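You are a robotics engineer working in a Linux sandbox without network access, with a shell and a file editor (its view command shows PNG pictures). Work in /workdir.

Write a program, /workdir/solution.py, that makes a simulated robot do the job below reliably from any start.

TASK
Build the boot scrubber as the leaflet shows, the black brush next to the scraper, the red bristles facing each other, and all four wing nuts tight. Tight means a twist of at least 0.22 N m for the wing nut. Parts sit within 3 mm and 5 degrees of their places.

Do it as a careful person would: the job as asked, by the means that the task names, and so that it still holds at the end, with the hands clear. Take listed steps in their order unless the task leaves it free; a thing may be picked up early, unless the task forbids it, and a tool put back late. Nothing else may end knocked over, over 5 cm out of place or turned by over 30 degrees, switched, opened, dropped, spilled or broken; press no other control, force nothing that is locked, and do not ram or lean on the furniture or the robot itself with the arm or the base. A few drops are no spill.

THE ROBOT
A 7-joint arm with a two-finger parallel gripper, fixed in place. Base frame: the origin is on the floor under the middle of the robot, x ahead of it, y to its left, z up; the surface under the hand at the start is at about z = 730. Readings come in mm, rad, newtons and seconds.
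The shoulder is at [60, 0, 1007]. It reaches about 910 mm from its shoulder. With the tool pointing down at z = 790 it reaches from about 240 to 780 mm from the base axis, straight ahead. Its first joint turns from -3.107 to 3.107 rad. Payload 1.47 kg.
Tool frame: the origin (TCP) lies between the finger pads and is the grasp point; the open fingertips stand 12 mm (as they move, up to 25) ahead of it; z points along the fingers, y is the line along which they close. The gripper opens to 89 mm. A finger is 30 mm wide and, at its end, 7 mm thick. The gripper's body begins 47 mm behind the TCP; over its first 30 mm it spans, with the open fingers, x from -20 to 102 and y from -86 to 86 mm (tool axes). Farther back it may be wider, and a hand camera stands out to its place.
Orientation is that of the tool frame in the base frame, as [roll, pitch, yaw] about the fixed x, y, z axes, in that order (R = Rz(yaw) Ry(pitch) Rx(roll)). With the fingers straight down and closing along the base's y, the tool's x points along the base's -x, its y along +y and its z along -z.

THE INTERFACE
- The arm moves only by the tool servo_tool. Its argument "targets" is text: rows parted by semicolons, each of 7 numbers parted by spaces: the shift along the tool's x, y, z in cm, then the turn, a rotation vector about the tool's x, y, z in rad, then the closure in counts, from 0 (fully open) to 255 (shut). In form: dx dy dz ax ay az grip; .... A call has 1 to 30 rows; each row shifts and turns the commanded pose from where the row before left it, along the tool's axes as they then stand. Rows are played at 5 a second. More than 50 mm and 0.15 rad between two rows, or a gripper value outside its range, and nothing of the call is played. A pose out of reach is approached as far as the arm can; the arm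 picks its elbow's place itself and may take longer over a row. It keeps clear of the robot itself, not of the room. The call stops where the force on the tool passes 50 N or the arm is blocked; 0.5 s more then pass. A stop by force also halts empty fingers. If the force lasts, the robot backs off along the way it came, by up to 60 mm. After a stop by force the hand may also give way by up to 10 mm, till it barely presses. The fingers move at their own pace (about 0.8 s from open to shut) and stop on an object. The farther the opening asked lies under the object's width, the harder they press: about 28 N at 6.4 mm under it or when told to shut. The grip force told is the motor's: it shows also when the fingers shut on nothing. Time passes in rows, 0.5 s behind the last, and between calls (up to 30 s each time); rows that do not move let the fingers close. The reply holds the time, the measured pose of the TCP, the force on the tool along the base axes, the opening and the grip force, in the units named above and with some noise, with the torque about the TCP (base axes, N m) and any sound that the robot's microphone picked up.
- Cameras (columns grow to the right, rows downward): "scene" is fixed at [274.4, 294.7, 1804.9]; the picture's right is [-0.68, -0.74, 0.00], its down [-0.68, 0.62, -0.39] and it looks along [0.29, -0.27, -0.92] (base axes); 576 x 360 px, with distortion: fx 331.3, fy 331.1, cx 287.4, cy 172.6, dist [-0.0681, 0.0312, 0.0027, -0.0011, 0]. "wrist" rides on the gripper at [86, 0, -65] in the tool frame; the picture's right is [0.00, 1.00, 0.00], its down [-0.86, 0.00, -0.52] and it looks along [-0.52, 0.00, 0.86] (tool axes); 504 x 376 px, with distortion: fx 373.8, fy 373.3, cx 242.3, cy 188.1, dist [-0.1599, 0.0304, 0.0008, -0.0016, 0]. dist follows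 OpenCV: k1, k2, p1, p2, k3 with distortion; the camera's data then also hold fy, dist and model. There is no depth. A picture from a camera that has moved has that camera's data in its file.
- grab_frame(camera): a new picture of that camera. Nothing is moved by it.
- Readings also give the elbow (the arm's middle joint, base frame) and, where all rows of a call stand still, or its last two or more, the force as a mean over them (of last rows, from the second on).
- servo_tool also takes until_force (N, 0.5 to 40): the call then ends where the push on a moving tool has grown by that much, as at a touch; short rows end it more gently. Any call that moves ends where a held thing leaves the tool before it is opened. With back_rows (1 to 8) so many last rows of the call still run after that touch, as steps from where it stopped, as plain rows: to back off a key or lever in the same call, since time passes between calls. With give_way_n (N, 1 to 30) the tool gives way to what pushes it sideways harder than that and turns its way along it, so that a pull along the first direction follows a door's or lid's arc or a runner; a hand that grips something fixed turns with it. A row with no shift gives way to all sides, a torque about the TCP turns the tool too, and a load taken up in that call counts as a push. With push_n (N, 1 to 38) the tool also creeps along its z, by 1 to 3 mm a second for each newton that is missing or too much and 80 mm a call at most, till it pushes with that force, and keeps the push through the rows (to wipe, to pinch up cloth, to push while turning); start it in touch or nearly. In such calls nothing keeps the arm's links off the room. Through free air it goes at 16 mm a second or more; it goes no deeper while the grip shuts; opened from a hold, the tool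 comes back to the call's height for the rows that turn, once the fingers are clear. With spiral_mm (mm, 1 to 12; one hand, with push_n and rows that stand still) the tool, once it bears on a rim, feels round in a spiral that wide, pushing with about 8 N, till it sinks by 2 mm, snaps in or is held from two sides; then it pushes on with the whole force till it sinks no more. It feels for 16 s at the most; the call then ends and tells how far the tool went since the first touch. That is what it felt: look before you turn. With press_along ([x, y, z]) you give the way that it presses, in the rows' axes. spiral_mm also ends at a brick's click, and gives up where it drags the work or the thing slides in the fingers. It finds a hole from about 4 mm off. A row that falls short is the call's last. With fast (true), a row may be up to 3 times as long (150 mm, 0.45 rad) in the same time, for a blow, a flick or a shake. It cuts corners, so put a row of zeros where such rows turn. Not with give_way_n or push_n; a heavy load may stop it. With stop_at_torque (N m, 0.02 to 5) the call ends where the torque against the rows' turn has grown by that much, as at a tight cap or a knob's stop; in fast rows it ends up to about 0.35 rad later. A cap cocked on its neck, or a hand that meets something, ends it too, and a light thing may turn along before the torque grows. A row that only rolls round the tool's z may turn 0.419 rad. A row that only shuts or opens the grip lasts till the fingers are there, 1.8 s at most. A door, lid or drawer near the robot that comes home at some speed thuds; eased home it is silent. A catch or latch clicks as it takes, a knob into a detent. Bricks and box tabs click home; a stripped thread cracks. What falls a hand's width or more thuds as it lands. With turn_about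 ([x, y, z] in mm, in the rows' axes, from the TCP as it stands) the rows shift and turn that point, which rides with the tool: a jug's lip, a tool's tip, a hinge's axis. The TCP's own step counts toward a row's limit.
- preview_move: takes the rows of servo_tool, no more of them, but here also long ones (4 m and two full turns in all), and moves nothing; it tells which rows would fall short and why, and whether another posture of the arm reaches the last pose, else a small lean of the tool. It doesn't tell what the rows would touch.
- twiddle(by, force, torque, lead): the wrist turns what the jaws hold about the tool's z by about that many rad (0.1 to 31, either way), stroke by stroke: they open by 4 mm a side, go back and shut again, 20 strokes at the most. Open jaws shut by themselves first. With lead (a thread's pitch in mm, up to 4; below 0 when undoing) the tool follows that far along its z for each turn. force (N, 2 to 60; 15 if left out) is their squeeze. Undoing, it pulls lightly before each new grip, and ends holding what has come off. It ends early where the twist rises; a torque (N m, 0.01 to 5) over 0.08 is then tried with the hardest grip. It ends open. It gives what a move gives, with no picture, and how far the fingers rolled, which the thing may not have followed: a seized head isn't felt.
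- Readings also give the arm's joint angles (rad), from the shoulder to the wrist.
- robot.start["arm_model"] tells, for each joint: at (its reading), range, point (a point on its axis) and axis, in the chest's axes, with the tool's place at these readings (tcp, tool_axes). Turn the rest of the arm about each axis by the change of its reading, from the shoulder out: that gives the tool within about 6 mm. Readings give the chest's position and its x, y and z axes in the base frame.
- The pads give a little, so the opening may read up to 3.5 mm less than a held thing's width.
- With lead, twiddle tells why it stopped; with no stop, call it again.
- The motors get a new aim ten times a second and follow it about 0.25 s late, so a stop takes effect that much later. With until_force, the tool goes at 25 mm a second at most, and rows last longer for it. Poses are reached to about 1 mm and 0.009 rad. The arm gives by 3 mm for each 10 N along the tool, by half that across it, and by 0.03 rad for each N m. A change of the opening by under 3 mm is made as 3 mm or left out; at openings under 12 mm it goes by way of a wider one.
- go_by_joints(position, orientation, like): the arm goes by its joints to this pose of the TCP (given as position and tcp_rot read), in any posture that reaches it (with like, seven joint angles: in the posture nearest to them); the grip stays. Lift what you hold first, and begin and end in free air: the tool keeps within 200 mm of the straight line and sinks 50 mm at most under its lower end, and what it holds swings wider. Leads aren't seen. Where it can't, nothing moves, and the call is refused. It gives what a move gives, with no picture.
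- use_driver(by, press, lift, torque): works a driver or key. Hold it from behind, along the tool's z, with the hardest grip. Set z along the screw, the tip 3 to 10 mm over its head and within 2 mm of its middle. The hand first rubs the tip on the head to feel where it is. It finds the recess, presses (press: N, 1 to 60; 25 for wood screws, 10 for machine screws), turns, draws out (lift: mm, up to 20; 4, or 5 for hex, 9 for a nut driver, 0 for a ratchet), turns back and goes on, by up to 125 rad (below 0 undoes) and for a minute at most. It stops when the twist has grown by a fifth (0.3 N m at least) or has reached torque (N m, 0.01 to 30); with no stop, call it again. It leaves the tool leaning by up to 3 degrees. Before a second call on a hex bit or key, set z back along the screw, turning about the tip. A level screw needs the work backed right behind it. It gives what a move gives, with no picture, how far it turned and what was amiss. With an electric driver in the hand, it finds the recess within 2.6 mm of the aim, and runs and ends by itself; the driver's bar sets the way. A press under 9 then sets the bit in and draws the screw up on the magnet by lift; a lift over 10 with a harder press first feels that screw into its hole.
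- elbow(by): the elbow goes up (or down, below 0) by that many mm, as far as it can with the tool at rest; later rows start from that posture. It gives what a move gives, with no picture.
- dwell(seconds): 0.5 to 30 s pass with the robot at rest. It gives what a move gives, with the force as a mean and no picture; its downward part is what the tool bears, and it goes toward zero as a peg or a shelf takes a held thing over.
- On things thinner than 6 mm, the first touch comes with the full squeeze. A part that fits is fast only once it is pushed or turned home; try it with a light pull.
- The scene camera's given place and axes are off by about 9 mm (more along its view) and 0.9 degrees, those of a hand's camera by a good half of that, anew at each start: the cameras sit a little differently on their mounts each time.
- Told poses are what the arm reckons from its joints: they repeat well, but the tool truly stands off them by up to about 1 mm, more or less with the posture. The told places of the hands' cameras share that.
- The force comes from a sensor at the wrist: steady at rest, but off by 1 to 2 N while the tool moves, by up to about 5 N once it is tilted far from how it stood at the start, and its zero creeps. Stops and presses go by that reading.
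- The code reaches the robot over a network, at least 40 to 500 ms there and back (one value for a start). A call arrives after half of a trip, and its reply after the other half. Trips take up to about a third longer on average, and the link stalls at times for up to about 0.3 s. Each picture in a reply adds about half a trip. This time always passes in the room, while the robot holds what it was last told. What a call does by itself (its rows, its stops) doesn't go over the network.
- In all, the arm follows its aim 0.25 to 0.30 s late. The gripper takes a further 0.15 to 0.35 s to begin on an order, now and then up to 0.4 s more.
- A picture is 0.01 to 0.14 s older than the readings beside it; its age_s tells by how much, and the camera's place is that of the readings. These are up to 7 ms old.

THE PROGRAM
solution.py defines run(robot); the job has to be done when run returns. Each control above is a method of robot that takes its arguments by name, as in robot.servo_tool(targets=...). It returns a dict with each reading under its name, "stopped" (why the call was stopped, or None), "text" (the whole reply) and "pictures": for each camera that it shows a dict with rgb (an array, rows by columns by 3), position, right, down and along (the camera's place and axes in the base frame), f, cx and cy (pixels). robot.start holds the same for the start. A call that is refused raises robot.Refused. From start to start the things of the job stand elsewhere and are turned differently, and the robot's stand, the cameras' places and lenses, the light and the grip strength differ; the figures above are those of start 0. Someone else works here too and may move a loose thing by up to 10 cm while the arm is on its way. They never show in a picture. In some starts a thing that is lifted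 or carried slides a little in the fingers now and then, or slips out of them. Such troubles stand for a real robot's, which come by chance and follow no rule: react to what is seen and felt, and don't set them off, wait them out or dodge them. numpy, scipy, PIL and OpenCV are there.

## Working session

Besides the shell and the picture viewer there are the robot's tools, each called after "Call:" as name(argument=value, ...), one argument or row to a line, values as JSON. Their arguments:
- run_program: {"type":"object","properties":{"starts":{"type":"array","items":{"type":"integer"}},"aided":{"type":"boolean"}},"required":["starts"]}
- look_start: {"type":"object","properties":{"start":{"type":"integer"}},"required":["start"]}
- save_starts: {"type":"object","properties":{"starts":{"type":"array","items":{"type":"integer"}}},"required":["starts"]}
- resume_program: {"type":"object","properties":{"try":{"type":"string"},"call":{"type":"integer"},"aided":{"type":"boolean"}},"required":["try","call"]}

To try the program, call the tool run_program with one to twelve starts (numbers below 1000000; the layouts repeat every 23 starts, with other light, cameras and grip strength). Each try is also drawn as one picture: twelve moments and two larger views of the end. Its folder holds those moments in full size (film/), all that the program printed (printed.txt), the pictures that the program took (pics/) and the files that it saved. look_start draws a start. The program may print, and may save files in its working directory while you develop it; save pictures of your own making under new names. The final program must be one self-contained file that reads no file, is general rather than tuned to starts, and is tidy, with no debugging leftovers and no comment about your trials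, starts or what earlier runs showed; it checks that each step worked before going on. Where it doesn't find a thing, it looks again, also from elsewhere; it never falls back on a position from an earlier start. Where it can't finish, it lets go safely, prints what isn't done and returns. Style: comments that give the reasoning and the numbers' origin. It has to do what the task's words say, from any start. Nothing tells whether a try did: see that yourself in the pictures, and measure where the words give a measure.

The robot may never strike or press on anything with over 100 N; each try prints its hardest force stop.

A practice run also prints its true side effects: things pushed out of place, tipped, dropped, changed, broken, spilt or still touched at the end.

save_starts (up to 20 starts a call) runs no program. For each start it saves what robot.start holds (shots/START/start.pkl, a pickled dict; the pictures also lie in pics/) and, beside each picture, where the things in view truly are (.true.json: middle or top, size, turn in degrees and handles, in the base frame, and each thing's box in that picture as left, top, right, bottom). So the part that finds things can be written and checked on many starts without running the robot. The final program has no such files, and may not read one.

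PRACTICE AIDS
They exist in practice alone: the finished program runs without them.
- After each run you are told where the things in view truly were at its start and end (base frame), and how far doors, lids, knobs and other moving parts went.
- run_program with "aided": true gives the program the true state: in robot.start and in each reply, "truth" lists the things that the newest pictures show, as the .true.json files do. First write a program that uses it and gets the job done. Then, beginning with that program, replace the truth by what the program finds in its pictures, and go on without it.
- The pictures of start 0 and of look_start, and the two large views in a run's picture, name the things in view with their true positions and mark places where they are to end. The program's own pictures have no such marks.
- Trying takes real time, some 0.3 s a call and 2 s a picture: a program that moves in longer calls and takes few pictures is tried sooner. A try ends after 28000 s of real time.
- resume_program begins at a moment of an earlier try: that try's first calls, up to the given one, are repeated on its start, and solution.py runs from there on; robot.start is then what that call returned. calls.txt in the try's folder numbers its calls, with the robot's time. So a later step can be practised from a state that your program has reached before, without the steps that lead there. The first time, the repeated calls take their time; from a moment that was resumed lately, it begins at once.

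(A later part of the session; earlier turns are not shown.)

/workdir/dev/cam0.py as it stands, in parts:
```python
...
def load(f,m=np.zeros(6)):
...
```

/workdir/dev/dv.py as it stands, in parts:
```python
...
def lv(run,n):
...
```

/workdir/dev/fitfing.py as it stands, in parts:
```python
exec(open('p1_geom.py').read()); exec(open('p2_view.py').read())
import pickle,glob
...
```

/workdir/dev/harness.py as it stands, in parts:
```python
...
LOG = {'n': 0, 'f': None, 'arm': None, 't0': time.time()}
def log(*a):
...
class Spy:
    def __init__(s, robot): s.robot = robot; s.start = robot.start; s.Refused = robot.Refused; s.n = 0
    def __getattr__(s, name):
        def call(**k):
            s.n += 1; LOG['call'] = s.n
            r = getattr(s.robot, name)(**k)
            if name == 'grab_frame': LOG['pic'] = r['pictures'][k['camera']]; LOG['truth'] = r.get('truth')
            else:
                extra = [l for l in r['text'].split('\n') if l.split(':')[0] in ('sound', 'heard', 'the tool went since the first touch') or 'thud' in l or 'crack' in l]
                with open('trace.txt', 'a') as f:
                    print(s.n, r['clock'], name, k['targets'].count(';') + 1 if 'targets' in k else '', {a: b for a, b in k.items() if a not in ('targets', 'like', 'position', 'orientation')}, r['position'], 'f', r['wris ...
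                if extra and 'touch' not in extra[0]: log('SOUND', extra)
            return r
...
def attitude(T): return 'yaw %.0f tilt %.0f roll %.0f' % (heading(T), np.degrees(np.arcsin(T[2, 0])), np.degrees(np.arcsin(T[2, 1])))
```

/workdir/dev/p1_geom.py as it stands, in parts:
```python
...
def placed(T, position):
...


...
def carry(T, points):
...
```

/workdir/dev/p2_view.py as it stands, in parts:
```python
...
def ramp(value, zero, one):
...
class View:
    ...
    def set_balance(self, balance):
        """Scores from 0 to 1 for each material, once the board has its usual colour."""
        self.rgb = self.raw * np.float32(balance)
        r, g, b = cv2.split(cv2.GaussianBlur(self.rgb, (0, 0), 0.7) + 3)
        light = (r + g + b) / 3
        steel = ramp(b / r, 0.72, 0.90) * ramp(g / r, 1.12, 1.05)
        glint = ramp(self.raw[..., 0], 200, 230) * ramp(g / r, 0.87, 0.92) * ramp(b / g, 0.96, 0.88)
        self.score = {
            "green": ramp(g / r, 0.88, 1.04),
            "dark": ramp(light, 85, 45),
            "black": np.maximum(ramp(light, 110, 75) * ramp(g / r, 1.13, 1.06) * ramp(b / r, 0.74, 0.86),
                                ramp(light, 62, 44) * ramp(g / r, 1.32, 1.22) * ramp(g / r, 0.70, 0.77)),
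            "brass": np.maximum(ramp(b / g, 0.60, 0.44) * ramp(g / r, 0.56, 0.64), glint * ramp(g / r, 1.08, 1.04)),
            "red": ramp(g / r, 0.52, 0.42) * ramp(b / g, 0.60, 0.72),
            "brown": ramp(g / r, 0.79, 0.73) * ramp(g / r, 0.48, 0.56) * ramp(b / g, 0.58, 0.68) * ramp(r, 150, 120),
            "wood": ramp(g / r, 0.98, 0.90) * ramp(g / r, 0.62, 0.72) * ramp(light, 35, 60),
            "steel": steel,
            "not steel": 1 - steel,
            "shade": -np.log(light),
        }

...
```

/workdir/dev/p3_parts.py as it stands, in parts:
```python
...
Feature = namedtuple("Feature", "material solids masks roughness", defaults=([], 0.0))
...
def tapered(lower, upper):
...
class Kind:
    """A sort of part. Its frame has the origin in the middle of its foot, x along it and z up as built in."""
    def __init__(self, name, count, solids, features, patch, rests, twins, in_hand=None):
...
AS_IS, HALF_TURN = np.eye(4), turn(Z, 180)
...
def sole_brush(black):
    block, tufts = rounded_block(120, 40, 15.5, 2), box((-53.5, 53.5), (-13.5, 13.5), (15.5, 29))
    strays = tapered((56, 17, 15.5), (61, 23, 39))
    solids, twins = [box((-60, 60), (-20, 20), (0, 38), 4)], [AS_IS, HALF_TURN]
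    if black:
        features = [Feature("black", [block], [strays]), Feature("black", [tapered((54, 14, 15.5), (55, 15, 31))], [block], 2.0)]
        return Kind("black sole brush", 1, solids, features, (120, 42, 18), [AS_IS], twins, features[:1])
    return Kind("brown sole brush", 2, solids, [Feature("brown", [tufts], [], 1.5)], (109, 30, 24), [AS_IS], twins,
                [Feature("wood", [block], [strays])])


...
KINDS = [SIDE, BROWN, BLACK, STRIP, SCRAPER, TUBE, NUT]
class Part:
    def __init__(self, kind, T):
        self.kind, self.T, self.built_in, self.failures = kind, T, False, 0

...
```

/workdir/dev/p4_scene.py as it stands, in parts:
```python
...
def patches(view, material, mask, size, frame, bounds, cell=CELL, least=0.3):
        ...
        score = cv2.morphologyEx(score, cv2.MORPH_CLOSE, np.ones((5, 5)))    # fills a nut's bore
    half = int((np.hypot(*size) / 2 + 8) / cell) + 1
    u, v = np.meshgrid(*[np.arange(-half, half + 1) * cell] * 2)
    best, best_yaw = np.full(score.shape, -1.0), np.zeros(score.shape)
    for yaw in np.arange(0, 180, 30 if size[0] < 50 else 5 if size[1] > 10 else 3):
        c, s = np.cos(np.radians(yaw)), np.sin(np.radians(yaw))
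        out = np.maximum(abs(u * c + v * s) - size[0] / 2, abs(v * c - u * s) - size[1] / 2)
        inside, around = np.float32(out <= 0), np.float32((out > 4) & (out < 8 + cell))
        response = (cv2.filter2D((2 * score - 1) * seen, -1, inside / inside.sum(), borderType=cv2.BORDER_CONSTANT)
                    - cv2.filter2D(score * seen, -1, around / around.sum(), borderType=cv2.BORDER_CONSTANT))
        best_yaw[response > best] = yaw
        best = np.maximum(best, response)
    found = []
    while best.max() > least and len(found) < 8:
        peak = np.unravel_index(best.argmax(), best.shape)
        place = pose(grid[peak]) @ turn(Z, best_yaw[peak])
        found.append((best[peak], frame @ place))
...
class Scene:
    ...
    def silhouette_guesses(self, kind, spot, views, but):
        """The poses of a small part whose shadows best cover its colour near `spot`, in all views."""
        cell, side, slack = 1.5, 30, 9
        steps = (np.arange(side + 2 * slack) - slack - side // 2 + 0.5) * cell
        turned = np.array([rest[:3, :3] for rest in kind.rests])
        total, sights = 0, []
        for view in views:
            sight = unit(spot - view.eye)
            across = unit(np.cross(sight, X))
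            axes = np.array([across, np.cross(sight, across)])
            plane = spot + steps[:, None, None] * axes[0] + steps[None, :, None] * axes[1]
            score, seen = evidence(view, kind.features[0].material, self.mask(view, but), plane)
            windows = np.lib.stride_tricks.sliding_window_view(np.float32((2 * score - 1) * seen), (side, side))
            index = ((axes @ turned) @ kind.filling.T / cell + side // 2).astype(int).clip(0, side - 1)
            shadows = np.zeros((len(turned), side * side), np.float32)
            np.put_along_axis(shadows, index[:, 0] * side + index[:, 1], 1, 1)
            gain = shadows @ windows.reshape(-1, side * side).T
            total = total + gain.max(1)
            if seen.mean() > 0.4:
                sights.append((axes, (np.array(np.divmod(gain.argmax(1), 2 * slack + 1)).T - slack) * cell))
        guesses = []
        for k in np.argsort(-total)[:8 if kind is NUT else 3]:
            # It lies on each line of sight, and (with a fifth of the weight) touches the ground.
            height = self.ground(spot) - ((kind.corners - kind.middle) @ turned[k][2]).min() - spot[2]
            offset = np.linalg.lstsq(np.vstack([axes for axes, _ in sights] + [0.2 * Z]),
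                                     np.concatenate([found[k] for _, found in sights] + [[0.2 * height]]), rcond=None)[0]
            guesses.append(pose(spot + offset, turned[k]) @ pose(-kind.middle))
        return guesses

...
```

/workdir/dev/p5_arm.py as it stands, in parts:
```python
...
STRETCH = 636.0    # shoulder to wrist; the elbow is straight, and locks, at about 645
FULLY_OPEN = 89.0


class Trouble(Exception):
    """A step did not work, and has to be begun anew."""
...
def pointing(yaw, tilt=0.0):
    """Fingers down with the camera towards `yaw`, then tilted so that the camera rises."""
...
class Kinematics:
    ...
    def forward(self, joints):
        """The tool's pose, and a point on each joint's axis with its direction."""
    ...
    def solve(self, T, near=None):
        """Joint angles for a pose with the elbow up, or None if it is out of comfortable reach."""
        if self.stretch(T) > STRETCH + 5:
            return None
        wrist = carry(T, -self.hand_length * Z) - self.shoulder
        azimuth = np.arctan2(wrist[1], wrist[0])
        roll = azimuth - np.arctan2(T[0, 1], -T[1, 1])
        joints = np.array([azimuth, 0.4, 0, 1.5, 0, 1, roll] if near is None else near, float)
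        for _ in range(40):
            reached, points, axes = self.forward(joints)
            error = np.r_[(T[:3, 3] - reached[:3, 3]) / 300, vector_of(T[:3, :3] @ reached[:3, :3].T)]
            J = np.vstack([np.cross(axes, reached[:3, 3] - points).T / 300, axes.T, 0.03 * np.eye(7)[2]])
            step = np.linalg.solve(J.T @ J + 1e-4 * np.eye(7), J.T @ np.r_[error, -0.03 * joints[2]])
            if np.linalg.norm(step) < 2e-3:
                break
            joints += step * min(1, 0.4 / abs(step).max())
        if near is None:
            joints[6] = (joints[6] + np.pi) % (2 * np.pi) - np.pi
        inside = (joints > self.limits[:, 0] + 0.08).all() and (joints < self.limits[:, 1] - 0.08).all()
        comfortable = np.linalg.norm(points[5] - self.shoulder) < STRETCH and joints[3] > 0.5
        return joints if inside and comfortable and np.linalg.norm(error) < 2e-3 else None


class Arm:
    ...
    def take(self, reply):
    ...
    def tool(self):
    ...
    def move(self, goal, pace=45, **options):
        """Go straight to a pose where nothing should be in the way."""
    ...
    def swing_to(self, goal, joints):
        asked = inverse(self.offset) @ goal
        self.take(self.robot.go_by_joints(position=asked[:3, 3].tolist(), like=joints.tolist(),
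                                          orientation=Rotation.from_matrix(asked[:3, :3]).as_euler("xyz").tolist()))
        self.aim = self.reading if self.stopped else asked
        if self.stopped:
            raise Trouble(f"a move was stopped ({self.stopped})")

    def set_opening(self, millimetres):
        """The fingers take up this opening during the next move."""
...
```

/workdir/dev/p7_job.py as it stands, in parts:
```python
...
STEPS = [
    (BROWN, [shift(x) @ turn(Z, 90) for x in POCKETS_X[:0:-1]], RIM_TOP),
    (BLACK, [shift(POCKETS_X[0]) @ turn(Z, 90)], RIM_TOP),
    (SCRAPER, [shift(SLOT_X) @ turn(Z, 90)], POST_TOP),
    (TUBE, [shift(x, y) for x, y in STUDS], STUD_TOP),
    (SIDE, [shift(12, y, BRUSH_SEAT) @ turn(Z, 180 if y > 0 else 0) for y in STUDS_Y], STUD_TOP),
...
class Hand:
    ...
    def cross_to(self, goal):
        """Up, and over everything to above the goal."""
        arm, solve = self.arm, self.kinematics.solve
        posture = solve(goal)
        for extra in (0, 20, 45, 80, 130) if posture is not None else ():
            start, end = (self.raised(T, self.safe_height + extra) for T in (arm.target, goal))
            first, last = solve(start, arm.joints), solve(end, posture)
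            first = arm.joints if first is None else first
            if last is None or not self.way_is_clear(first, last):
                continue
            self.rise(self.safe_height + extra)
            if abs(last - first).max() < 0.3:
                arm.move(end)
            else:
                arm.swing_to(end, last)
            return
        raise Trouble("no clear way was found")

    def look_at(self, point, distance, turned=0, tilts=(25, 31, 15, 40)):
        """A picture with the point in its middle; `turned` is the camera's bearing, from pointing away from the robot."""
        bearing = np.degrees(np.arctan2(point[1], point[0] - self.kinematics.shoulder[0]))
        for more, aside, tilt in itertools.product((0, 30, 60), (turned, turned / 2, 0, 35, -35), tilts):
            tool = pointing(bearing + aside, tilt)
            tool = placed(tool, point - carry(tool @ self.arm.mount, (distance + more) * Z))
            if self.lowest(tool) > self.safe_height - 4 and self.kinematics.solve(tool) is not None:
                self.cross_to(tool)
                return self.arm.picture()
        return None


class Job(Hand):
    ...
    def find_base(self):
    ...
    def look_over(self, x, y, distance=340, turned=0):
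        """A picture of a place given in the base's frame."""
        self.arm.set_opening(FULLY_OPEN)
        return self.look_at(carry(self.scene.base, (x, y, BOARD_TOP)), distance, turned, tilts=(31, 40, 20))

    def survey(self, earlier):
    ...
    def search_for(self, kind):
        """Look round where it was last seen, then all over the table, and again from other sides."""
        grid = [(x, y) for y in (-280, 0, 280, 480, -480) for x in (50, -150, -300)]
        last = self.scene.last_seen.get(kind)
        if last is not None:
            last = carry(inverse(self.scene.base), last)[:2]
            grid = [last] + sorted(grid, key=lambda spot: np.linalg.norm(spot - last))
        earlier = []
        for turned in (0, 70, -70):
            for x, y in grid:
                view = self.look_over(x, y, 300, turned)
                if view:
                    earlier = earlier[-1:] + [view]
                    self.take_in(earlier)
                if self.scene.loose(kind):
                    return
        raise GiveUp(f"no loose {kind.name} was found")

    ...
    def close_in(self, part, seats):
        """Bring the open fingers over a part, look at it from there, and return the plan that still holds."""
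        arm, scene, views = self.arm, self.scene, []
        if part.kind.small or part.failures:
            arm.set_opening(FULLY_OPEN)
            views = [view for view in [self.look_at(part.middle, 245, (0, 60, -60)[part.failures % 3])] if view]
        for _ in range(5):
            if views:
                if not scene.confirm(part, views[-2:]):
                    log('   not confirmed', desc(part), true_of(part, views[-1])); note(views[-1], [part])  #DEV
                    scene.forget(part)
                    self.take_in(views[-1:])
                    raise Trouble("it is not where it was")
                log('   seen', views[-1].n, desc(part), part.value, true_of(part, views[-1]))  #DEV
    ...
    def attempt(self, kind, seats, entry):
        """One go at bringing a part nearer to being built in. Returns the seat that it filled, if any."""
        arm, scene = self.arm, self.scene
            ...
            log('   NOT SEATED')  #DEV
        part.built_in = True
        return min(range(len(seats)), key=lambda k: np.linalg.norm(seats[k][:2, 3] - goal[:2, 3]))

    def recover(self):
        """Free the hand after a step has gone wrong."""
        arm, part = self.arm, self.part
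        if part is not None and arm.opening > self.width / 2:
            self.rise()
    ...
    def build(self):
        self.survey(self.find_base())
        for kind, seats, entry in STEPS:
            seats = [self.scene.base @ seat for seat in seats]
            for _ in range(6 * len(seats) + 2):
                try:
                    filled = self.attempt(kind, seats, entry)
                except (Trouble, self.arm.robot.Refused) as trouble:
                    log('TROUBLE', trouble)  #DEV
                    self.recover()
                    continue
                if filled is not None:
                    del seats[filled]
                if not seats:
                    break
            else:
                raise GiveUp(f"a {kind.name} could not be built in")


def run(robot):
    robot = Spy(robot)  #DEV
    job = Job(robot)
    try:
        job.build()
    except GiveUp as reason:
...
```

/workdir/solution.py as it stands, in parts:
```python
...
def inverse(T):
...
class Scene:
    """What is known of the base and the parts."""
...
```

View /workdir/pics/t.png

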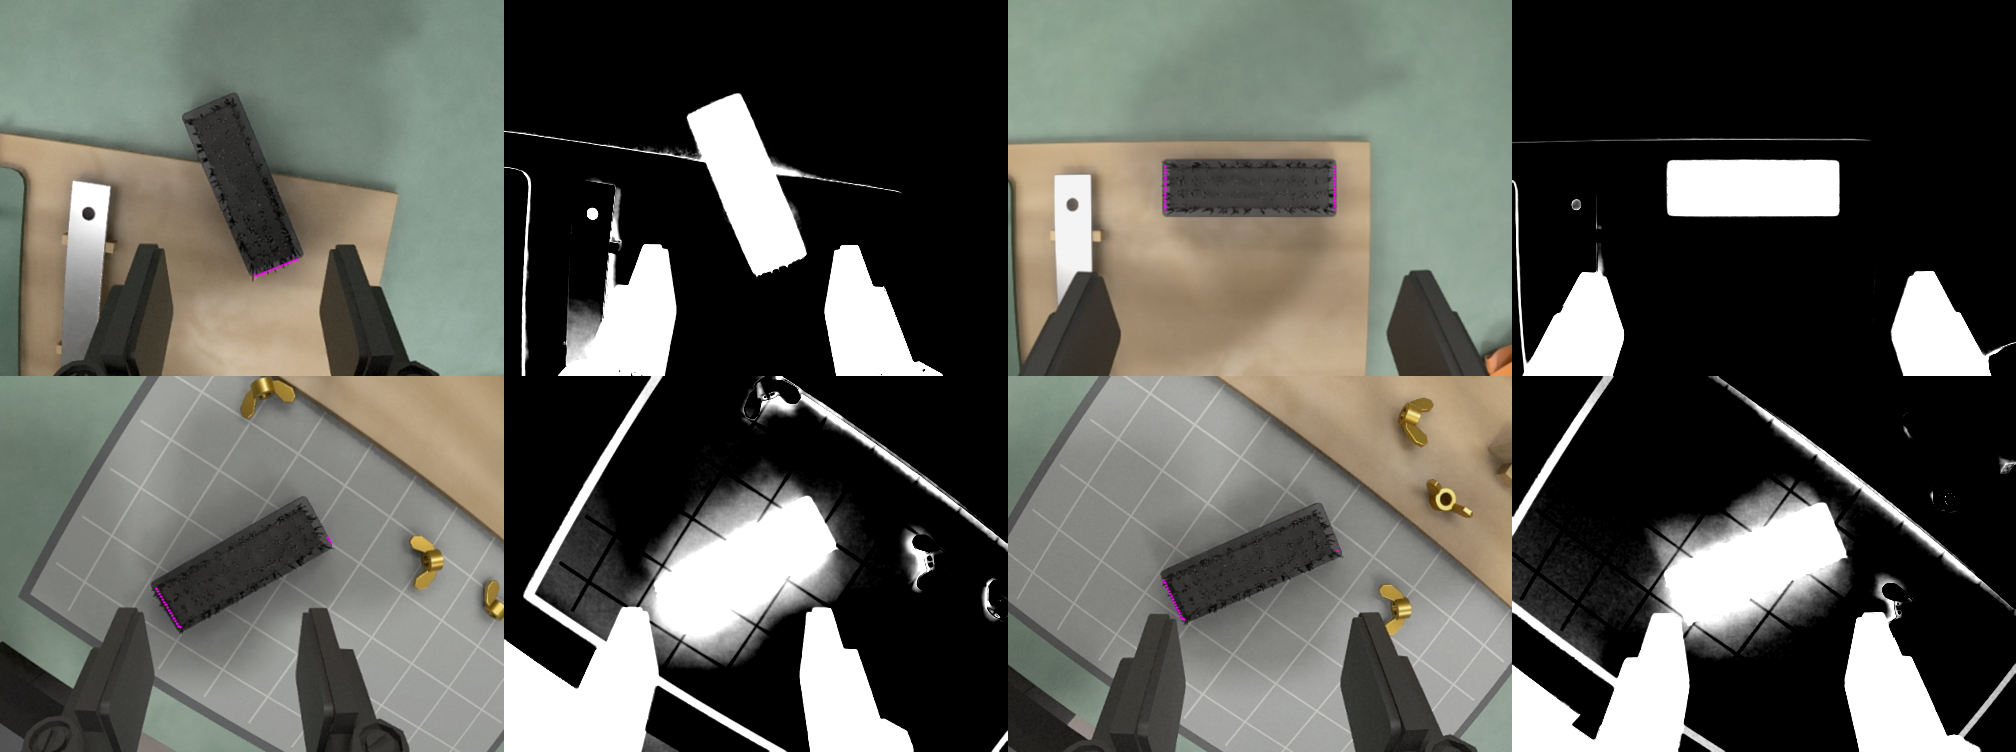

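```bash
cd /workdir/dev; python3 - <<'E'
import re
def sub(f,a,b):
    s=open(f).read(); assert s.count(a)==1,(f,a,s.count(a)); open(f,'w').write(s.replace(a,b))
sub('p2_view.py','''        self.score = {
            "green"''','''        black = np.maximum(ramp(light, 110, 75) * ramp(g / r, 1.13, 1.06) * ramp(b / r, 0.74, 0.86),
                           ramp(light, 62, 44) * ramp(g / r, 1.32, 1.22) * ramp(g / r, 0.70, 0.77))
        self.score = {
            "green"''')
sub('p2_view.py','''            "black": np.maximum(ramp(light, 110, 75) * ramp(g / r, 1.13, 1.06) * ramp(b / r, 0.74, 0.86),
                                ramp(light, 62, 44) * ramp(g / r, 1.32, 1.22) * ramp(g / r, 0.70, 0.77)),
''','''            # The grey mat in shadow is nearly black too, so this score goes on rising with darkness.
            "black": black * (1 + 1.2 * np.log(np.clip(80 / light, 1, 2.6))),
''')
sub('p3_parts.py','''features = [Feature("black", [block], [strays]), Feature("black", [tapered((54, 14, 15.5), (55, 15, 31))], [block], 2.0)]
        return Kind("black sole brush", 1, solids, features, (120, 42, 18), [AS_IS], twins, features[:1])''',
'''features = [Feature("black", [block], [strays]), Feature("black", [block, tapered((54, 14, 15.5), (55, 15, 31))], [], 1.5)]
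        return Kind("black sole brush", 1, solids, features, (120, 42, 18), [AS_IS], twins, features[:1])''')
sub('p4_scene.py','cv2.filter2D((2 * score - 1) * seen, -1','cv2.filter2D((score + np.minimum(score, 1) - 1) * seen, -1')
sub('p4_scene.py','''            windows = np.lib.stride_tricks.sliding_window_view(np.float32((2 * score - 1) * seen), (side, side))''',
'''            votes = np.clip(2 * (score - np.percentile(score, 25)) - 1, -1, 1) * seen
            windows = np.lib.stride_tricks.sliding_window_view(np.float32(votes), (side, side))''')
E
cat > ed.py <<'E'
def sub(f,a,b):
    s=open(f).read(); assert s.count(a)==1,(f,a[:60],s.count(a)); open(f,'w').write(s.replace(a,b))
E
python3 t_.py; cat tsurvey.py; python3 - <<'E'
from dv import *
K=Kinematics(pickle.load(open('../shots/0/start.pkl','rb')))
for run in ('011_start1','011_start20'):
  v=lv(run,20)
  for dist,tilt in ((245,25),(300,31),(300,15),(300,0)):
    p=np.array([372.8,-159,741]) if run[-1]=='1' else np.array([401,-150,741.]); tool=pointing(np.degrees(np.arctan2(p[1],p[0]-60)),tilt); tool=placed(tool,p-carry(tool@v.mount,dist*Z)); q=K.solve(tool)
    print(dist,tilt,tool[:3,3],q, None if q is None else np.hypot(*(K.forward(q)[1][5:,:2]-K.shoulder[:2]).T), K.forward(q)[1][5:,2])
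print(K.points,K.hand_length)
E
```

```text
[(0.0, 0.0), (0.9858587980270386, 356.0)] True 0.9816495180130005
[23.23 22.91 22.12]
[(0.0, 0.0), (1.0, 380.0)] True 1.0
[39.29 38.41 37.17]
[(0.0, 0.0), (0.9525313377380371, 384.0)] True 0.9744901061058044
[27.95 27.14 26.18]
[(0.0, 0.0), (0.9902584552764893, 380.0)] True 0.986351728439331
[28.58 27.94 26.64]
from dv import *
import truth,time,sys
ims=[]
for s in map(int,sys.argv[1:]):
    V=[ld(f'008_start{s}',n) for n in 'o0 o1 o2 o3 o4 o5 o6'.split()]
    #,colour_balance(V[0])/MT[f'008_start{s}'[-7:]][1])
    S=Scene(V[0].B); t=time.time()
    S.search(V)
    print(s,'time',time.time()-t,'missing',[(k.name,S.missing(k)) for k in KINDS if S.missing(k)])
    T=truth.things(s)
    for p in S.parts:
        q=min([t for t in T if t['name']==p.kind.name or t['name']=='mud '+p.kind.name],key=lambda t:np.linalg.norm(t['centre']-p.middle))
        if p.value<.75 or abs(p.middle-q['centre']).max()>2.9 or abs(np.degrees(np.arccos(p.T[2,2].clip(-1,1)))-q['tilt'])>4: print('  ',desc(p),'| err',(p.middle-q['centre']).round(1),q['yaw'],q['tilt'])
    ims+=[draw(V[i],S.parts) for i in (1,2,3,6)]
sheet(ims,4)
245 25 [ 356.38 -143.63  888.09] [-0.45 -0.66 -0.    3.03 -0.03  0.34  0.04] [156.4  266.21] [1079.69 1023.86]
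300 31 [ 342.89 -136.67  940.02] [-0.45 -0.98 -0.    3.07 -0.03  0.51  0.04] [122.15 237.2 ] [1112.49 1068.44]
300 15 [ 393.07 -162.17  942.45] [-0.45 -0.5  -0.    2.66 -0.01  0.71  0.02] [233.37 331.84] [1161.18 1087.15]
300 0 [ 438.95 -185.49  930.54] [-0.46 -0.12  0.    2.28  0.    0.98  0.02] [346.05 422.  ] [1177.36 1080.37]
245 25 [ 381.47 -145.75  896.13] [-0.43 -0.56  0.    2.95  0.02  0.32 -0.03] [179.89 289.71] [1087.71 1031.9 ]
300 31 [ 367.35 -139.59  948.23] [-0.43 -0.85  0.    2.99  0.02  0.46 -0.03] [145.52 260.57] [1120.67 1076.64]
300 15 [ 420.88 -163.13  949.84] [-0.43 -0.41  0.    2.58  0.    0.71 -0.01] [258.75 357.22] [1168.61 1094.58]
300 0 [ 469.62 -184.57  936.65] [-0.42 -0.03  0.    2.17  0.    1.01 -0.01] [373.46 449.42] [1183.43 1086.45]
[[  59.9    0.1 1007. ]
 [  59.9    0.1 1007. ]
 [  66.    -3.8 1299.9]
 [ 109.6  -33.  1298.6]
 [ 398.2 -226.5 1247.7]
 [ 398.2 -226.5 1247.7]
 [ 461.2 -268.9 1150.7]] 246.78574653310716
```

```bash
cd /workdir/dev; python3 - <<'E'
from ed import sub
sub('p5_arm.py','''np.linalg.norm(points[5] - self.shoulder) < STRETCH and joints[3] > 0.5''','''np.linalg.norm(points[5] - self.shoulder) < STRETCH and 0.5 < joints[3] < MOST_FOLDED''')
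sub('p5_arm.py','''FULLY_OPEN = 89.0
''','''MOST_FOLDED = 2.75    # rad at the elbow; from about 3 on, the wrist comes too near the arm's own foot
FULLY_OPEN = 89.0
''')
sub('p5_arm.py','''        asked = inverse(self.offset) @ goal
        self.take(self.robot.go_by_joints(position=asked[:3, 3].tolist(), like=joints.tolist(),
                                          orientation=Rotation.from_matrix(asked[:3, :3]).as_euler("xyz").tolist()))
        self.aim = self.reading if self.stopped else asked
        if self.stopped:
            raise Trouble(f"a move was stopped ({self.stopped})")
''','''        """Go to a pose by the joints; False if the robot finds no way there."""
        asked = inverse(self.offset) @ goal
        try:
            self.take(self.robot.go_by_joints(position=asked[:3, 3].tolist(), like=joints.tolist(),
                                              orientation=Rotation.from_matrix(asked[:3, :3]).as_euler("xyz").tolist()))
        except self.robot.Refused:
            log('   swing refused', goal[:3, 3], attitude(goal), self.joints.round(2).tolist(), joints.round(2).tolist())  #DEV
            return False
        self.aim = self.reading if self.stopped else asked
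        if self.stopped:
            raise Trouble(f"a move was stopped ({self.stopped})")
        return True
''')
sub('p7_job.py','''            if abs(last - first).max() < 0.3:
                arm.move(end)
            else:
                arm.swing_to(end, last)
            return
''','''            if abs(last - first).max() < 0.3:
                return arm.move(end)
            # A long swing that is refused may still be made in parts.
            if arm.swing_to(end, last) or all(arm.swing_to(self.kinematics.forward(joints)[0], joints)
                                              for joints in np.linspace(first, last, 4)[1:]):
                return
''')
sub('p7_job.py','tilts=(25, 31, 15, 40)):','tilts=(25, 31, 15, 40, 5)):')
sub('p7_job.py','tilts=(31, 40, 20))','tilts=(31, 40, 20, 10, 0))')
sub('p7_job.py','''        if part.kind.small or part.failures:
            arm.set_opening(FULLY_OPEN)
            views = [view for view in [self.look_at(part.middle, 245, (0, 60, -60)[part.failures % 3])] if view]''',
'''        if part.kind.small or part.tries > 1:
            arm.set_opening(FULLY_OPEN)
            views = [view for view in [self.look_at(part.middle, 245, (-60, 0, 60)[part.tries % 3])] if view]''')
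s=open('p7_job.py').read().replace('.failures','.tries'); 
s=s.replace('''        self.survey(self.find_base())
        for kind, seats, entry in STEPS:
            seats = [self.scene.base @ seat for seat in seats]
            for _ in range(6 * len(seats) + 2):
                try:
                    filled = self.attempt(kind, seats, entry)
                except (Trouble, self.arm.robot.Refused) as trouble:
                    log('TROUBLE', trouble)  #DEV
                    self.recover()
                    continue
                if filled is not None:
                    del seats[filled]
                if not seats:
                    break
''','''        if self.scene is None:  #DEV
          self.survey(self.find_base())
        for kind, seats, entry in STEPS:
            for _ in range(6 * len(seats) + 2):
                if not self.empty(kind, seats):
                    break
                checkpoint(self)  #DEV
                try:
                    self.attempt(kind, self.empty(kind, seats), entry)
                except Trouble as trouble:
                    log('TROUBLE', trouble)  #DEV
                    self.recover()
''').replace('''        part.built_in = True
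        return min(range(len(seats)), key=lambda k: np.linalg.norm(seats[k][:2, 3] - goal[:2, 3]))
''','''        part.built_in = True

    def empty(self, kind, seats):
        filled = [part.middle for part in self.scene.parts if part.kind is kind and part.built_in]
        seats = [self.scene.base @ seat for seat in seats]
        return [seat for seat in seats if all(np.linalg.norm((carry(seat, kind.middle) - middle)[:2]) > 20 for middle in filled)]
''').replace('''            part.tries = 0
            return None
''','''            part.tries = 0
            return
''').replace(''' Returns the seat that it filled, if any."""''','"""').replace('''    job = Job(robot)
''','''    job = Job(robot)
    restore(job)  #DEV
''').replace("(-280, 0, 280, 480, -480)","(-280, 0, 280, 430, -430)")
open('p7_job.py','w').write(s)
sub('p3_parts.py','self.built_in, self.failures','self.built_in, self.tries')
sub('harness.py',"""    def __init__(s, robot): s.robot = robot; s.start = robot.start; s.Refused = robot.Refused; s.n = 0
""","""    def __init__(s, robot):
        s.robot = robot; s.start = robot.start; s.Refused = robot.Refused; s.n = 0
        if STATE:
            s.n = STATE['call']; s.start = dict(STATE['start']); s.start.update({k: v for k, v in STATE['last'].items()}); LOG['call'] = s.n
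        LOG['start'] = {k: v for k, v in s.start.items() if k not in ('pictures', 'truth')}; LOG['last'] = LOG['start']
""")
sub('harness.py',"""            else:
                extra""","""            else:
                LOG['last'] = {a: r[a] for a in ('position', 'tcp_rot', 'joint angles', 'grip_width', 'wrist_force', 'wrist_torque', 'gripper_force', 'stopped', 'clock')}
                extra""")
sub('harness.py',"""            s.n += 1; LOG['call'] = s.n
            r = getattr(s.robot, name)(**k)
""","""            r = getattr(s.robot, name)(**k)
            s.n += 1; LOG['call'] = s.n
""")
open('harness.py','a').write('''STATE = None
def checkpoint(job):
    a, S = job.arm, job.scene
    pickle.dump(dict(call=LOG['call'], n=LOG['n'], start=LOG['start'], last=LOG['last'], base=S.base, safe=job.safe_height,
                     parts=[dict(p.__dict__, kind=p.kind.name) for p in S.parts], arm={k: getattr(a, k) for k in ('mount', 'balance', 'offsets', 'closure', 'aim')}), open('s%03d.pkl' % LOG['call'], 'wb'))
def restore(job):
    if not STATE: return
    job.arm.__dict__.update(STATE['arm']); job.scene = Scene(STATE['base']); job.safe_height = STATE['safe']; LOG['n'] = STATE['n']
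    for d in STATE['parts']:
        p = Part(None, None); p.__dict__.update(d); p.kind = next(k for k in KINDS if k.name == d['kind']); job.scene.parts.append(p)
    pickle.dump((job.arm.mount, job.arm.balance, job.scene.base), open('calibration.pkl', 'wb'))
''')
E
cat > build.py <<'E'
"""build.py final | dev [RUN CALL] [FILE]"""
import sys,glob,re,base64
mode=sys.argv[1]; a=sys.argv[2:]
src='\n\n'.join(open(f).read().strip('\n')+'\n' for f in sorted(glob.glob('/workdir/dev/p[0-9]_*.py')))
if mode=='final':
    src=src.replace("        if self.scene is None:  #DEV\n          ","        ")
    src='\n'.join(l for l in src.split('\n') if not l.rstrip().endswith('#DEV'))
else:
    src+=open('/workdir/dev/harness.py').read()
    if len(a)>=2:
        r,s=a[0].split('_'); src+="import base64\nSTATE = pickle.loads(base64.b64decode(%r))\n"%base64.b64encode(open(f'/workdir/runs/{r}_start{s}/s{int(a[1]):03d}.pkl','rb').read()); a=a[2:]
    if a: src+='\n'+open(a[0]).read()
compile(src,'solution','exec')
open('/workdir/solution.py','w').write(src); print(len(src.split('\n')),'lines')
E
python3 tsurvey.py 1 3 5 7 8 15 2>&1 | cut -c1-150; python3 build.py dev; tail -22 ../runs/011_start1/calls.txt | head -12; tail -8 ../runs/011_start1/trace.txt | cut -c1-60
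```

```text
1 time 7.59157395362854 missing []
   wing nut [ 476.4 -110.5  739.5] yaw 114 tilt 38 xz 21 v 0.82 | err [-0.6  0.5  1.5] -40.0 90
   wing nut [ 451.9 -340.7  739. ] yaw 81 tilt 80 xz 3 v 0.82 | err [-2.1  0.3  1. ] 82.0 90
3 time 8.360634326934814 missing []
   side brush [696.7 234.5 758.1] yaw 180 tilt 0 xz -0 v 0.96 | err [-1.3 -3.5  0.1] -90.0 0
   spacer tube [428.1 -54.1 739.9] yaw 141 tilt 90 xz -1 v 0.94 | err [-6.9 -9.1 -8.1] -12.0 0
   wing nut [ 452.6 -370.9  735.7] yaw 110 tilt 86 xz 5 v 0.85 | err [-3.4 -0.9 -2.3] 111.0 90
   wing nut [ 423.  -423.8  737.7] yaw 152 tilt 98 xz -0 v 0.75 | err [-2.  -1.8 -0.3] -27.0 90
5 time 7.47377610206604 missing []
   black sole brush [ 789.2 -335.   760.5] yaw 62 tilt 0 xz 0 v 0.99 | err [0.2 3.  0.5] -118.0 0
   wing nut [ 520.9 -132.9  750.4] yaw -179 tilt 86 xz -3 v 0.86 | err [-1.1  1.1  1.4] -180.0 90
7 time 7.710456371307373 missing []
   wing nut [ 476.3 -139.8  734.1] yaw 79 tilt 88 xz 3 v 0.93 | err [-0.7  3.2 -3.9] -100.0 90
   wing nut [ 423.3 -120.3  735. ] yaw 158 tilt 88 xz 1 v 0.88 | err [-0.7  2.7 -3. ] 158.0 90
8 time 9.041391134262085 missing []
   black sole brush [ 830.7 -182.7  755.2] yaw 87 tilt 15 xz -1 v 0.95 | err [-0.3  1.3  0.2] -93.0 24
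15 time 7.629890441894531 missing []
   side brush [718.7 300.7 758.4] yaw -22 tilt 0 xz 0 v 0.63 | err [-0.3  0.7  0.4] 68.0 0
   wing nut [ 480.9 -403.6  738.8] yaw -3 tilt 85 xz 21 v 0.75 | err [-1.1  0.4 -0.2] -5.0 88
1664 lines
61 106.9 s servo_tool
62 107.0 s grab_frame
63 108.6 s servo_tool
64 111.6 s servo_tool
65 113.6 s servo_tool
66 115.2 s servo_tool
67 118.9 s go_by_joints
68 119.0 s grab_frame
69 120.8 s servo_tool
70 122.2 s servo_tool
71 123.9 s servo_tool
72 125.1 s servo_tool
74 130.1 go_by_joints  {} [352.0, -166.5, 897.5] f [-0.1, -0
76 131.8 servo_tool 1 {} [352.1, -166.3, 897.6] f [-0.1, -0.
78 133.2 servo_tool 1 {} [352.1, -166.3, 897.6] f [-0.3, -0.
80 134.4 servo_tool 1 {} [352.1, -166.3, 897.6] f [-0.1, -0.
82 135.9 servo_tool 1 {} [352.1, -166.3, 897.6] f [-0.3, -0.
84 137.0 servo_tool 1 {} [352.1, -166.3, 897.6] f [-0.3, -0.
86 137.9 servo_tool 1 {} [352.1, -166.3, 897.6] f [-0.2, -0.
88 138.8 servo_tool 1 {} [352.1, -166.3, 897.6] f [0.0, -0.4
```

Call:
run_program(
  starts=[0,1,3,20],
  aided=true,
)

```text
start 0: the program ran to its end; ended at 1175 s after 544 calls; force stops 0; side effects: none; picture: runs/012_start0/film.png
truly, at the start (base frame, mm): black sole brush middle [802.0, -286.0, 760.0], turned 32.0 degrees; brown sole brush middle [706.0, -309.0, 760.0], turned -90.0 degrees; brown sole brush middle [634.0, -309.0, 760.0], turned -90.0 degrees; mud scraper middle [573.0, -309.0, 766.0], turned -90.0 degrees; side brush middle [698.0, 337.0, 758.0], turned -90.0 degrees; clamp strip middle [698.0, 163.0, 751.0], turned -90.0 degrees; side brush middle [698.0, 245.0, 758.0], turned -90.0 degrees; clamp strip middle [698.0, -181.0, 751.0], turned -90.0 degrees; spacer tube middle [552.0, 324.0, 759.0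], turned -169.0 degrees; spacer tube middle [533.0, 290.0, 759.0], turned -90.0 degrees; spacer tube middle [524.0, 27.0, 759.0], turned -95.0 degrees; spacer tube middle [571.0, 246.0, 759.0], turned -4.0 degrees; wing nut middle [432.0, -208.0, 738.0], turned 16.0 degrees; wing nut middle [483.0, -239.0, 739.0], turned 168.0 degrees; wing nut middle [449.0, -323.0, 738.0], turned 27.0 degrees; wing nut middle [467.0, -380.0, 738.0], turned -81.0 degrees
truly, at the end (base frame, mm): black sole brush middle [622.0, -9.0, 767.0], turned 90.0 degrees; brown sole brush middle [747.0, -9.0, 767.0], turned -90.0 degrees; brown sole brush middle [685.0, -9.0, 767.0], turned -90.0 degrees; mud scraper middle [575.0, -9.0, 773.0], turned 90.0 degrees; side brush middle [685.0, -87.0, 801.0], turned 90.0 degrees; clamp strip middle [685.0, 83.0, 819.0], turned -90.0 degrees; side brush middle [684.0, 70.0, 801.0], turned -90.0 degrees; clamp strip middle [685.0, -102.0, 819.0], turned -90.0 degrees; spacer tube middle [617.0, -101.0, 766.0], turned -47.0 degrees; wing nut middle [617.0, 83.0, 831.0], turned 173.0 degrees; wing nut middle [481.0, -239.0, 738.0], turned 165.0 degrees; wing nut middle [617.0, -101.0, 831.0], turned 144.0 degrees; wing nut middle [753.0, 83.0, 831.0], turned 155.0 degrees; boot scrubber job board middle [653.0, -9.0, 742.0], turned -90.0 degrees; scrubber base middle [673.0, -9.0, 788.0], turned -90.0 degrees; duster middle [583.0, -550.0, 747.0], its own corners [[651.0, -650.0, 731.0], [566.0, -633.0, 752.0], [517.0, -435.0, 731.0], [656.0, -569.0, 749.0]], 33% lying open
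a wing nut could not be built in

start 1: the program ran to its end; ended at 132 s after 78 calls; force stops 0; side effects: none; picture: runs/012_start1/film.png
truly, at the start (base frame, mm): black sole brush middle [778.0, -359.0, 760.0], turned -90.0 degrees; brown sole brush middle [706.0, -359.0, 760.0], turned -90.0 degrees; brown sole brush middle [634.0, -359.0, 760.0], turned -90.0 degrees; mud scraper middle [573.0, -359.0, 766.0], turned -90.0 degrees; side brush middle [698.0, 288.0, 758.0], turned -90.0 degrees; clamp strip middle [698.0, 113.0, 751.0], turned -90.0 degrees; side brush middle [726.0, 206.0, 758.0], turned -90.0 degrees; clamp strip middle [698.0, -231.0, 751.0], turned -90.0 degrees; spacer tube middle [592.0, 359.0, 739.0], turned -7.0 degrees; spacer tube middle [459.0, 306.0, 739.0], turned -80.0 degrees; spacer tube middle [576.0, 223.0, 759.0], turned -116.0 degrees; spacer tube middle [465.0, 173.0, 748.0], turned -105.0 degrees; wing nut middle [477.0, -111.0, 738.0], turned -40.0 degrees; wing nut middle [445.0, -269.0, 738.0], turned -138.0 degrees; wing nut middle [454.0, -341.0, 738.0], turned 82.0 degrees; wing nut middle [500.0, -421.0, 749.0], turned -41.0 degrees
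truly, at the end (base frame, mm): black sole brush middle [778.0, -359.0, 760.0], turned -90.0 degrees; brown sole brush middle [685.0, -58.0, 771.0], turned -90.0 degrees; brown sole brush middle [608.0, -314.0, 760.0], turned -88.0 degrees; mud scraper middle [573.0, -359.0, 766.0], turned -90.0 degrees; side brush middle [698.0, 288.0, 758.0], turned -90.0 degrees; clamp strip middle [698.0, 113.0, 751.0], turned -90.0 degrees; side brush middle [726.0, 206.0, 758.0], turned -90.0 degrees; clamp strip middle [698.0, -231.0, 751.0], turned -90.0 degrees; spacer tube middle [592.0, 359.0, 739.0], turned -7.0 degrees; spacer tube middle [459.0, 306.0, 739.0], turned -80.0 degrees; spacer tube middle [576.0, 223.0, 759.0], turned -116.0 degrees; spacer tube middle [465.0, 173.0, 748.0], turned -105.0 degrees; wing nut middle [477.0, -111.0, 738.0], turned -40.0 degrees; wing nut middle [445.0, -269.0, 738.0], turned -138.0 degrees; wing nut middle [454.0, -341.0, 738.0], turned 82.0 degrees; wing nut middle [502.0, -423.0, 749.0], turned -41.0 degrees
a brown sole brush could not be built in

start 3: the program ran to its end; ended at 633 s after 378 calls; force stops 0; side effects: none; picture: runs/012_start3/film.png
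truly, at the start (base frame, mm): black sole brush middle [778.0, -409.0, 760.0], turned -90.0 degrees; brown sole brush middle [706.0, -409.0, 760.0], turned -90.0 degrees; brown sole brush middle [634.0, -409.0, 760.0], turned -90.0 degrees; mud scraper middle [573.0, -409.0, 766.0], turned -90.0 degrees; side brush middle [698.0, 238.0, 758.0], turned -90.0 degrees; clamp strip middle [698.0, 63.0, 751.0], turned -90.0 degrees; side brush middle [698.0, 146.0, 758.0], turned -90.0 degrees; clamp strip middle [698.0, -281.0, 751.0], turned -90.0 degrees; spacer tube middle [499.0, 268.0, 759.0], turned 24.0 degrees; spacer tube middle [465.0, 236.0, 739.0], turned -97.0 degrees; spacer tube middle [444.0, 124.0, 748.0], turned 2.0 degrees; spacer tube middle [435.0, -45.0, 748.0], turned -12.0 degrees; wing nut middle [456.0, -370.0, 738.0], turned 111.0 degrees; wing nut middle [538.0, -385.0, 749.0], turned 65.0 degrees; wing nut middle [425.0, -422.0, 738.0], turned -27.0 degrees; wing nut middle [518.0, -468.0, 751.0], turned -90.0 degrees
truly, at the end (base frame, mm): black sole brush middle [621.0, -109.0, 767.0], turned -90.0 degrees; brown sole brush middle [746.0, -109.0, 767.0], turned -90.0 degrees; brown sole brush middle [683.0, -109.0, 767.0], turned -90.0 degrees; mud scraper middle [574.0, -109.0, 773.0], turned 90.0 degrees; side brush middle [683.0, -187.0, 801.0], turned 90.0 degrees; clamp strip middle [684.0, -16.0, 820.0], turned -90.0 degrees; side brush middle [684.0, -30.0, 801.0], turned -90.0 degrees; clamp strip middle [698.0, -277.0, 751.0], turned -91.0 degrees; spacer tube middle [616.0, -201.0, 766.0], turned -26.0 degrees; spacer tube middle [752.0, -200.0, 766.0], turned 150.0 degrees; spacer tube middle [752.0, -17.0, 766.0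], turned -26.0 degrees; spacer tube middle [615.0, -17.0, 766.0], turned -44.0 degrees; wing nut middle [456.0, -370.0, 738.0], turned 111.0 degrees; wing nut middle [539.0, -383.0, 749.0], turned 65.0 degrees; wing nut middle [425.0, -422.0, 738.0], turned -27.0 degrees; wing nut middle [518.0, -468.0, 751.0], turned -90.0 degrees
a clamp strip could not be built in

start 20: the program ran to its end; ended at 971 s after 551 calls; force stops 0; side effects: none; picture: runs/012_start20/film.png
truly, at the start (base frame, mm): black sole brush middle [778.0, -309.0, 760.0], turned -90.0 degrees; brown sole brush middle [706.0, -309.0, 760.0], turned -90.0 degrees; brown sole brush middle [634.0, -309.0, 760.0], turned -90.0 degrees; mud scraper middle [573.0, -309.0, 766.0], turned -90.0 degrees; side brush middle [698.0, 338.0, 758.0], turned -90.0 degrees; clamp strip middle [698.0, 163.0, 751.0], turned -90.0 degrees; side brush middle [698.0, 246.0, 758.0], turned -90.0 degrees; clamp strip middle [698.0, -181.0, 751.0], turned -90.0 degrees; spacer tube middle [548.0, 407.0, 739.0], turned 1.0 degrees; spacer tube middle [533.0, 290.0, 759.0], turned -90.0 degrees; spacer tube middle [568.0, 249.0, 759.0], turned 27.0 degrees; spacer tube middle [519.0, 119.0, 759.0], turned 37.0 degrees; wing nut middle [547.0, -184.0, 749.0], turned 18.0 degrees; wing nut middle [518.0, -232.0, 751.0], turned -90.0 degrees; wing nut middle [436.0, -255.0, 738.0], turned -137.0 degrees; wing nut middle [506.0, -366.0, 749.0], turned -21.0 degrees
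truly, at the end (base frame, mm): black sole brush middle [623.0, -8.0, 767.0], turned -90.0 degrees; brown sole brush middle [747.0, -9.0, 767.0], turned -90.0 degrees; brown sole brush middle [685.0, -8.0, 767.0], turned -90.0 degrees; mud scraper middle [575.0, -9.0, 773.0], turned -90.0 degrees; side brush middle [685.0, -87.0, 801.0], turned 90.0 degrees; clamp strip middle [698.0, 163.0, 751.0], turned -90.0 degrees; side brush middle [685.0, 69.0, 801.0], turned -90.0 degrees; clamp strip middle [684.0, 83.0, 819.0], turned -90.0 degrees; spacer tube middle [753.0, -101.0, 766.0], turned 27.0 degrees; spacer tube middle [753.0, 83.0, 766.0], turned -101.0 degrees; spacer tube middle [617.0, -101.0, 766.0], turned -18.0 degrees; spacer tube middle [617.0, 83.0, 766.0], turned 37.0 degrees; wing nut middle [550.0, -183.0, 749.0], turned 18.0 degrees; wing nut middle [518.0, -232.0, 751.0], turned -90.0 degrees; wing nut middle [436.0, -255.0, 738.0], turned -137.0 degrees; wing nut middle [508.0, -367.0, 749.0], turned -21.0 degrees
a clamp strip could not be built in
```

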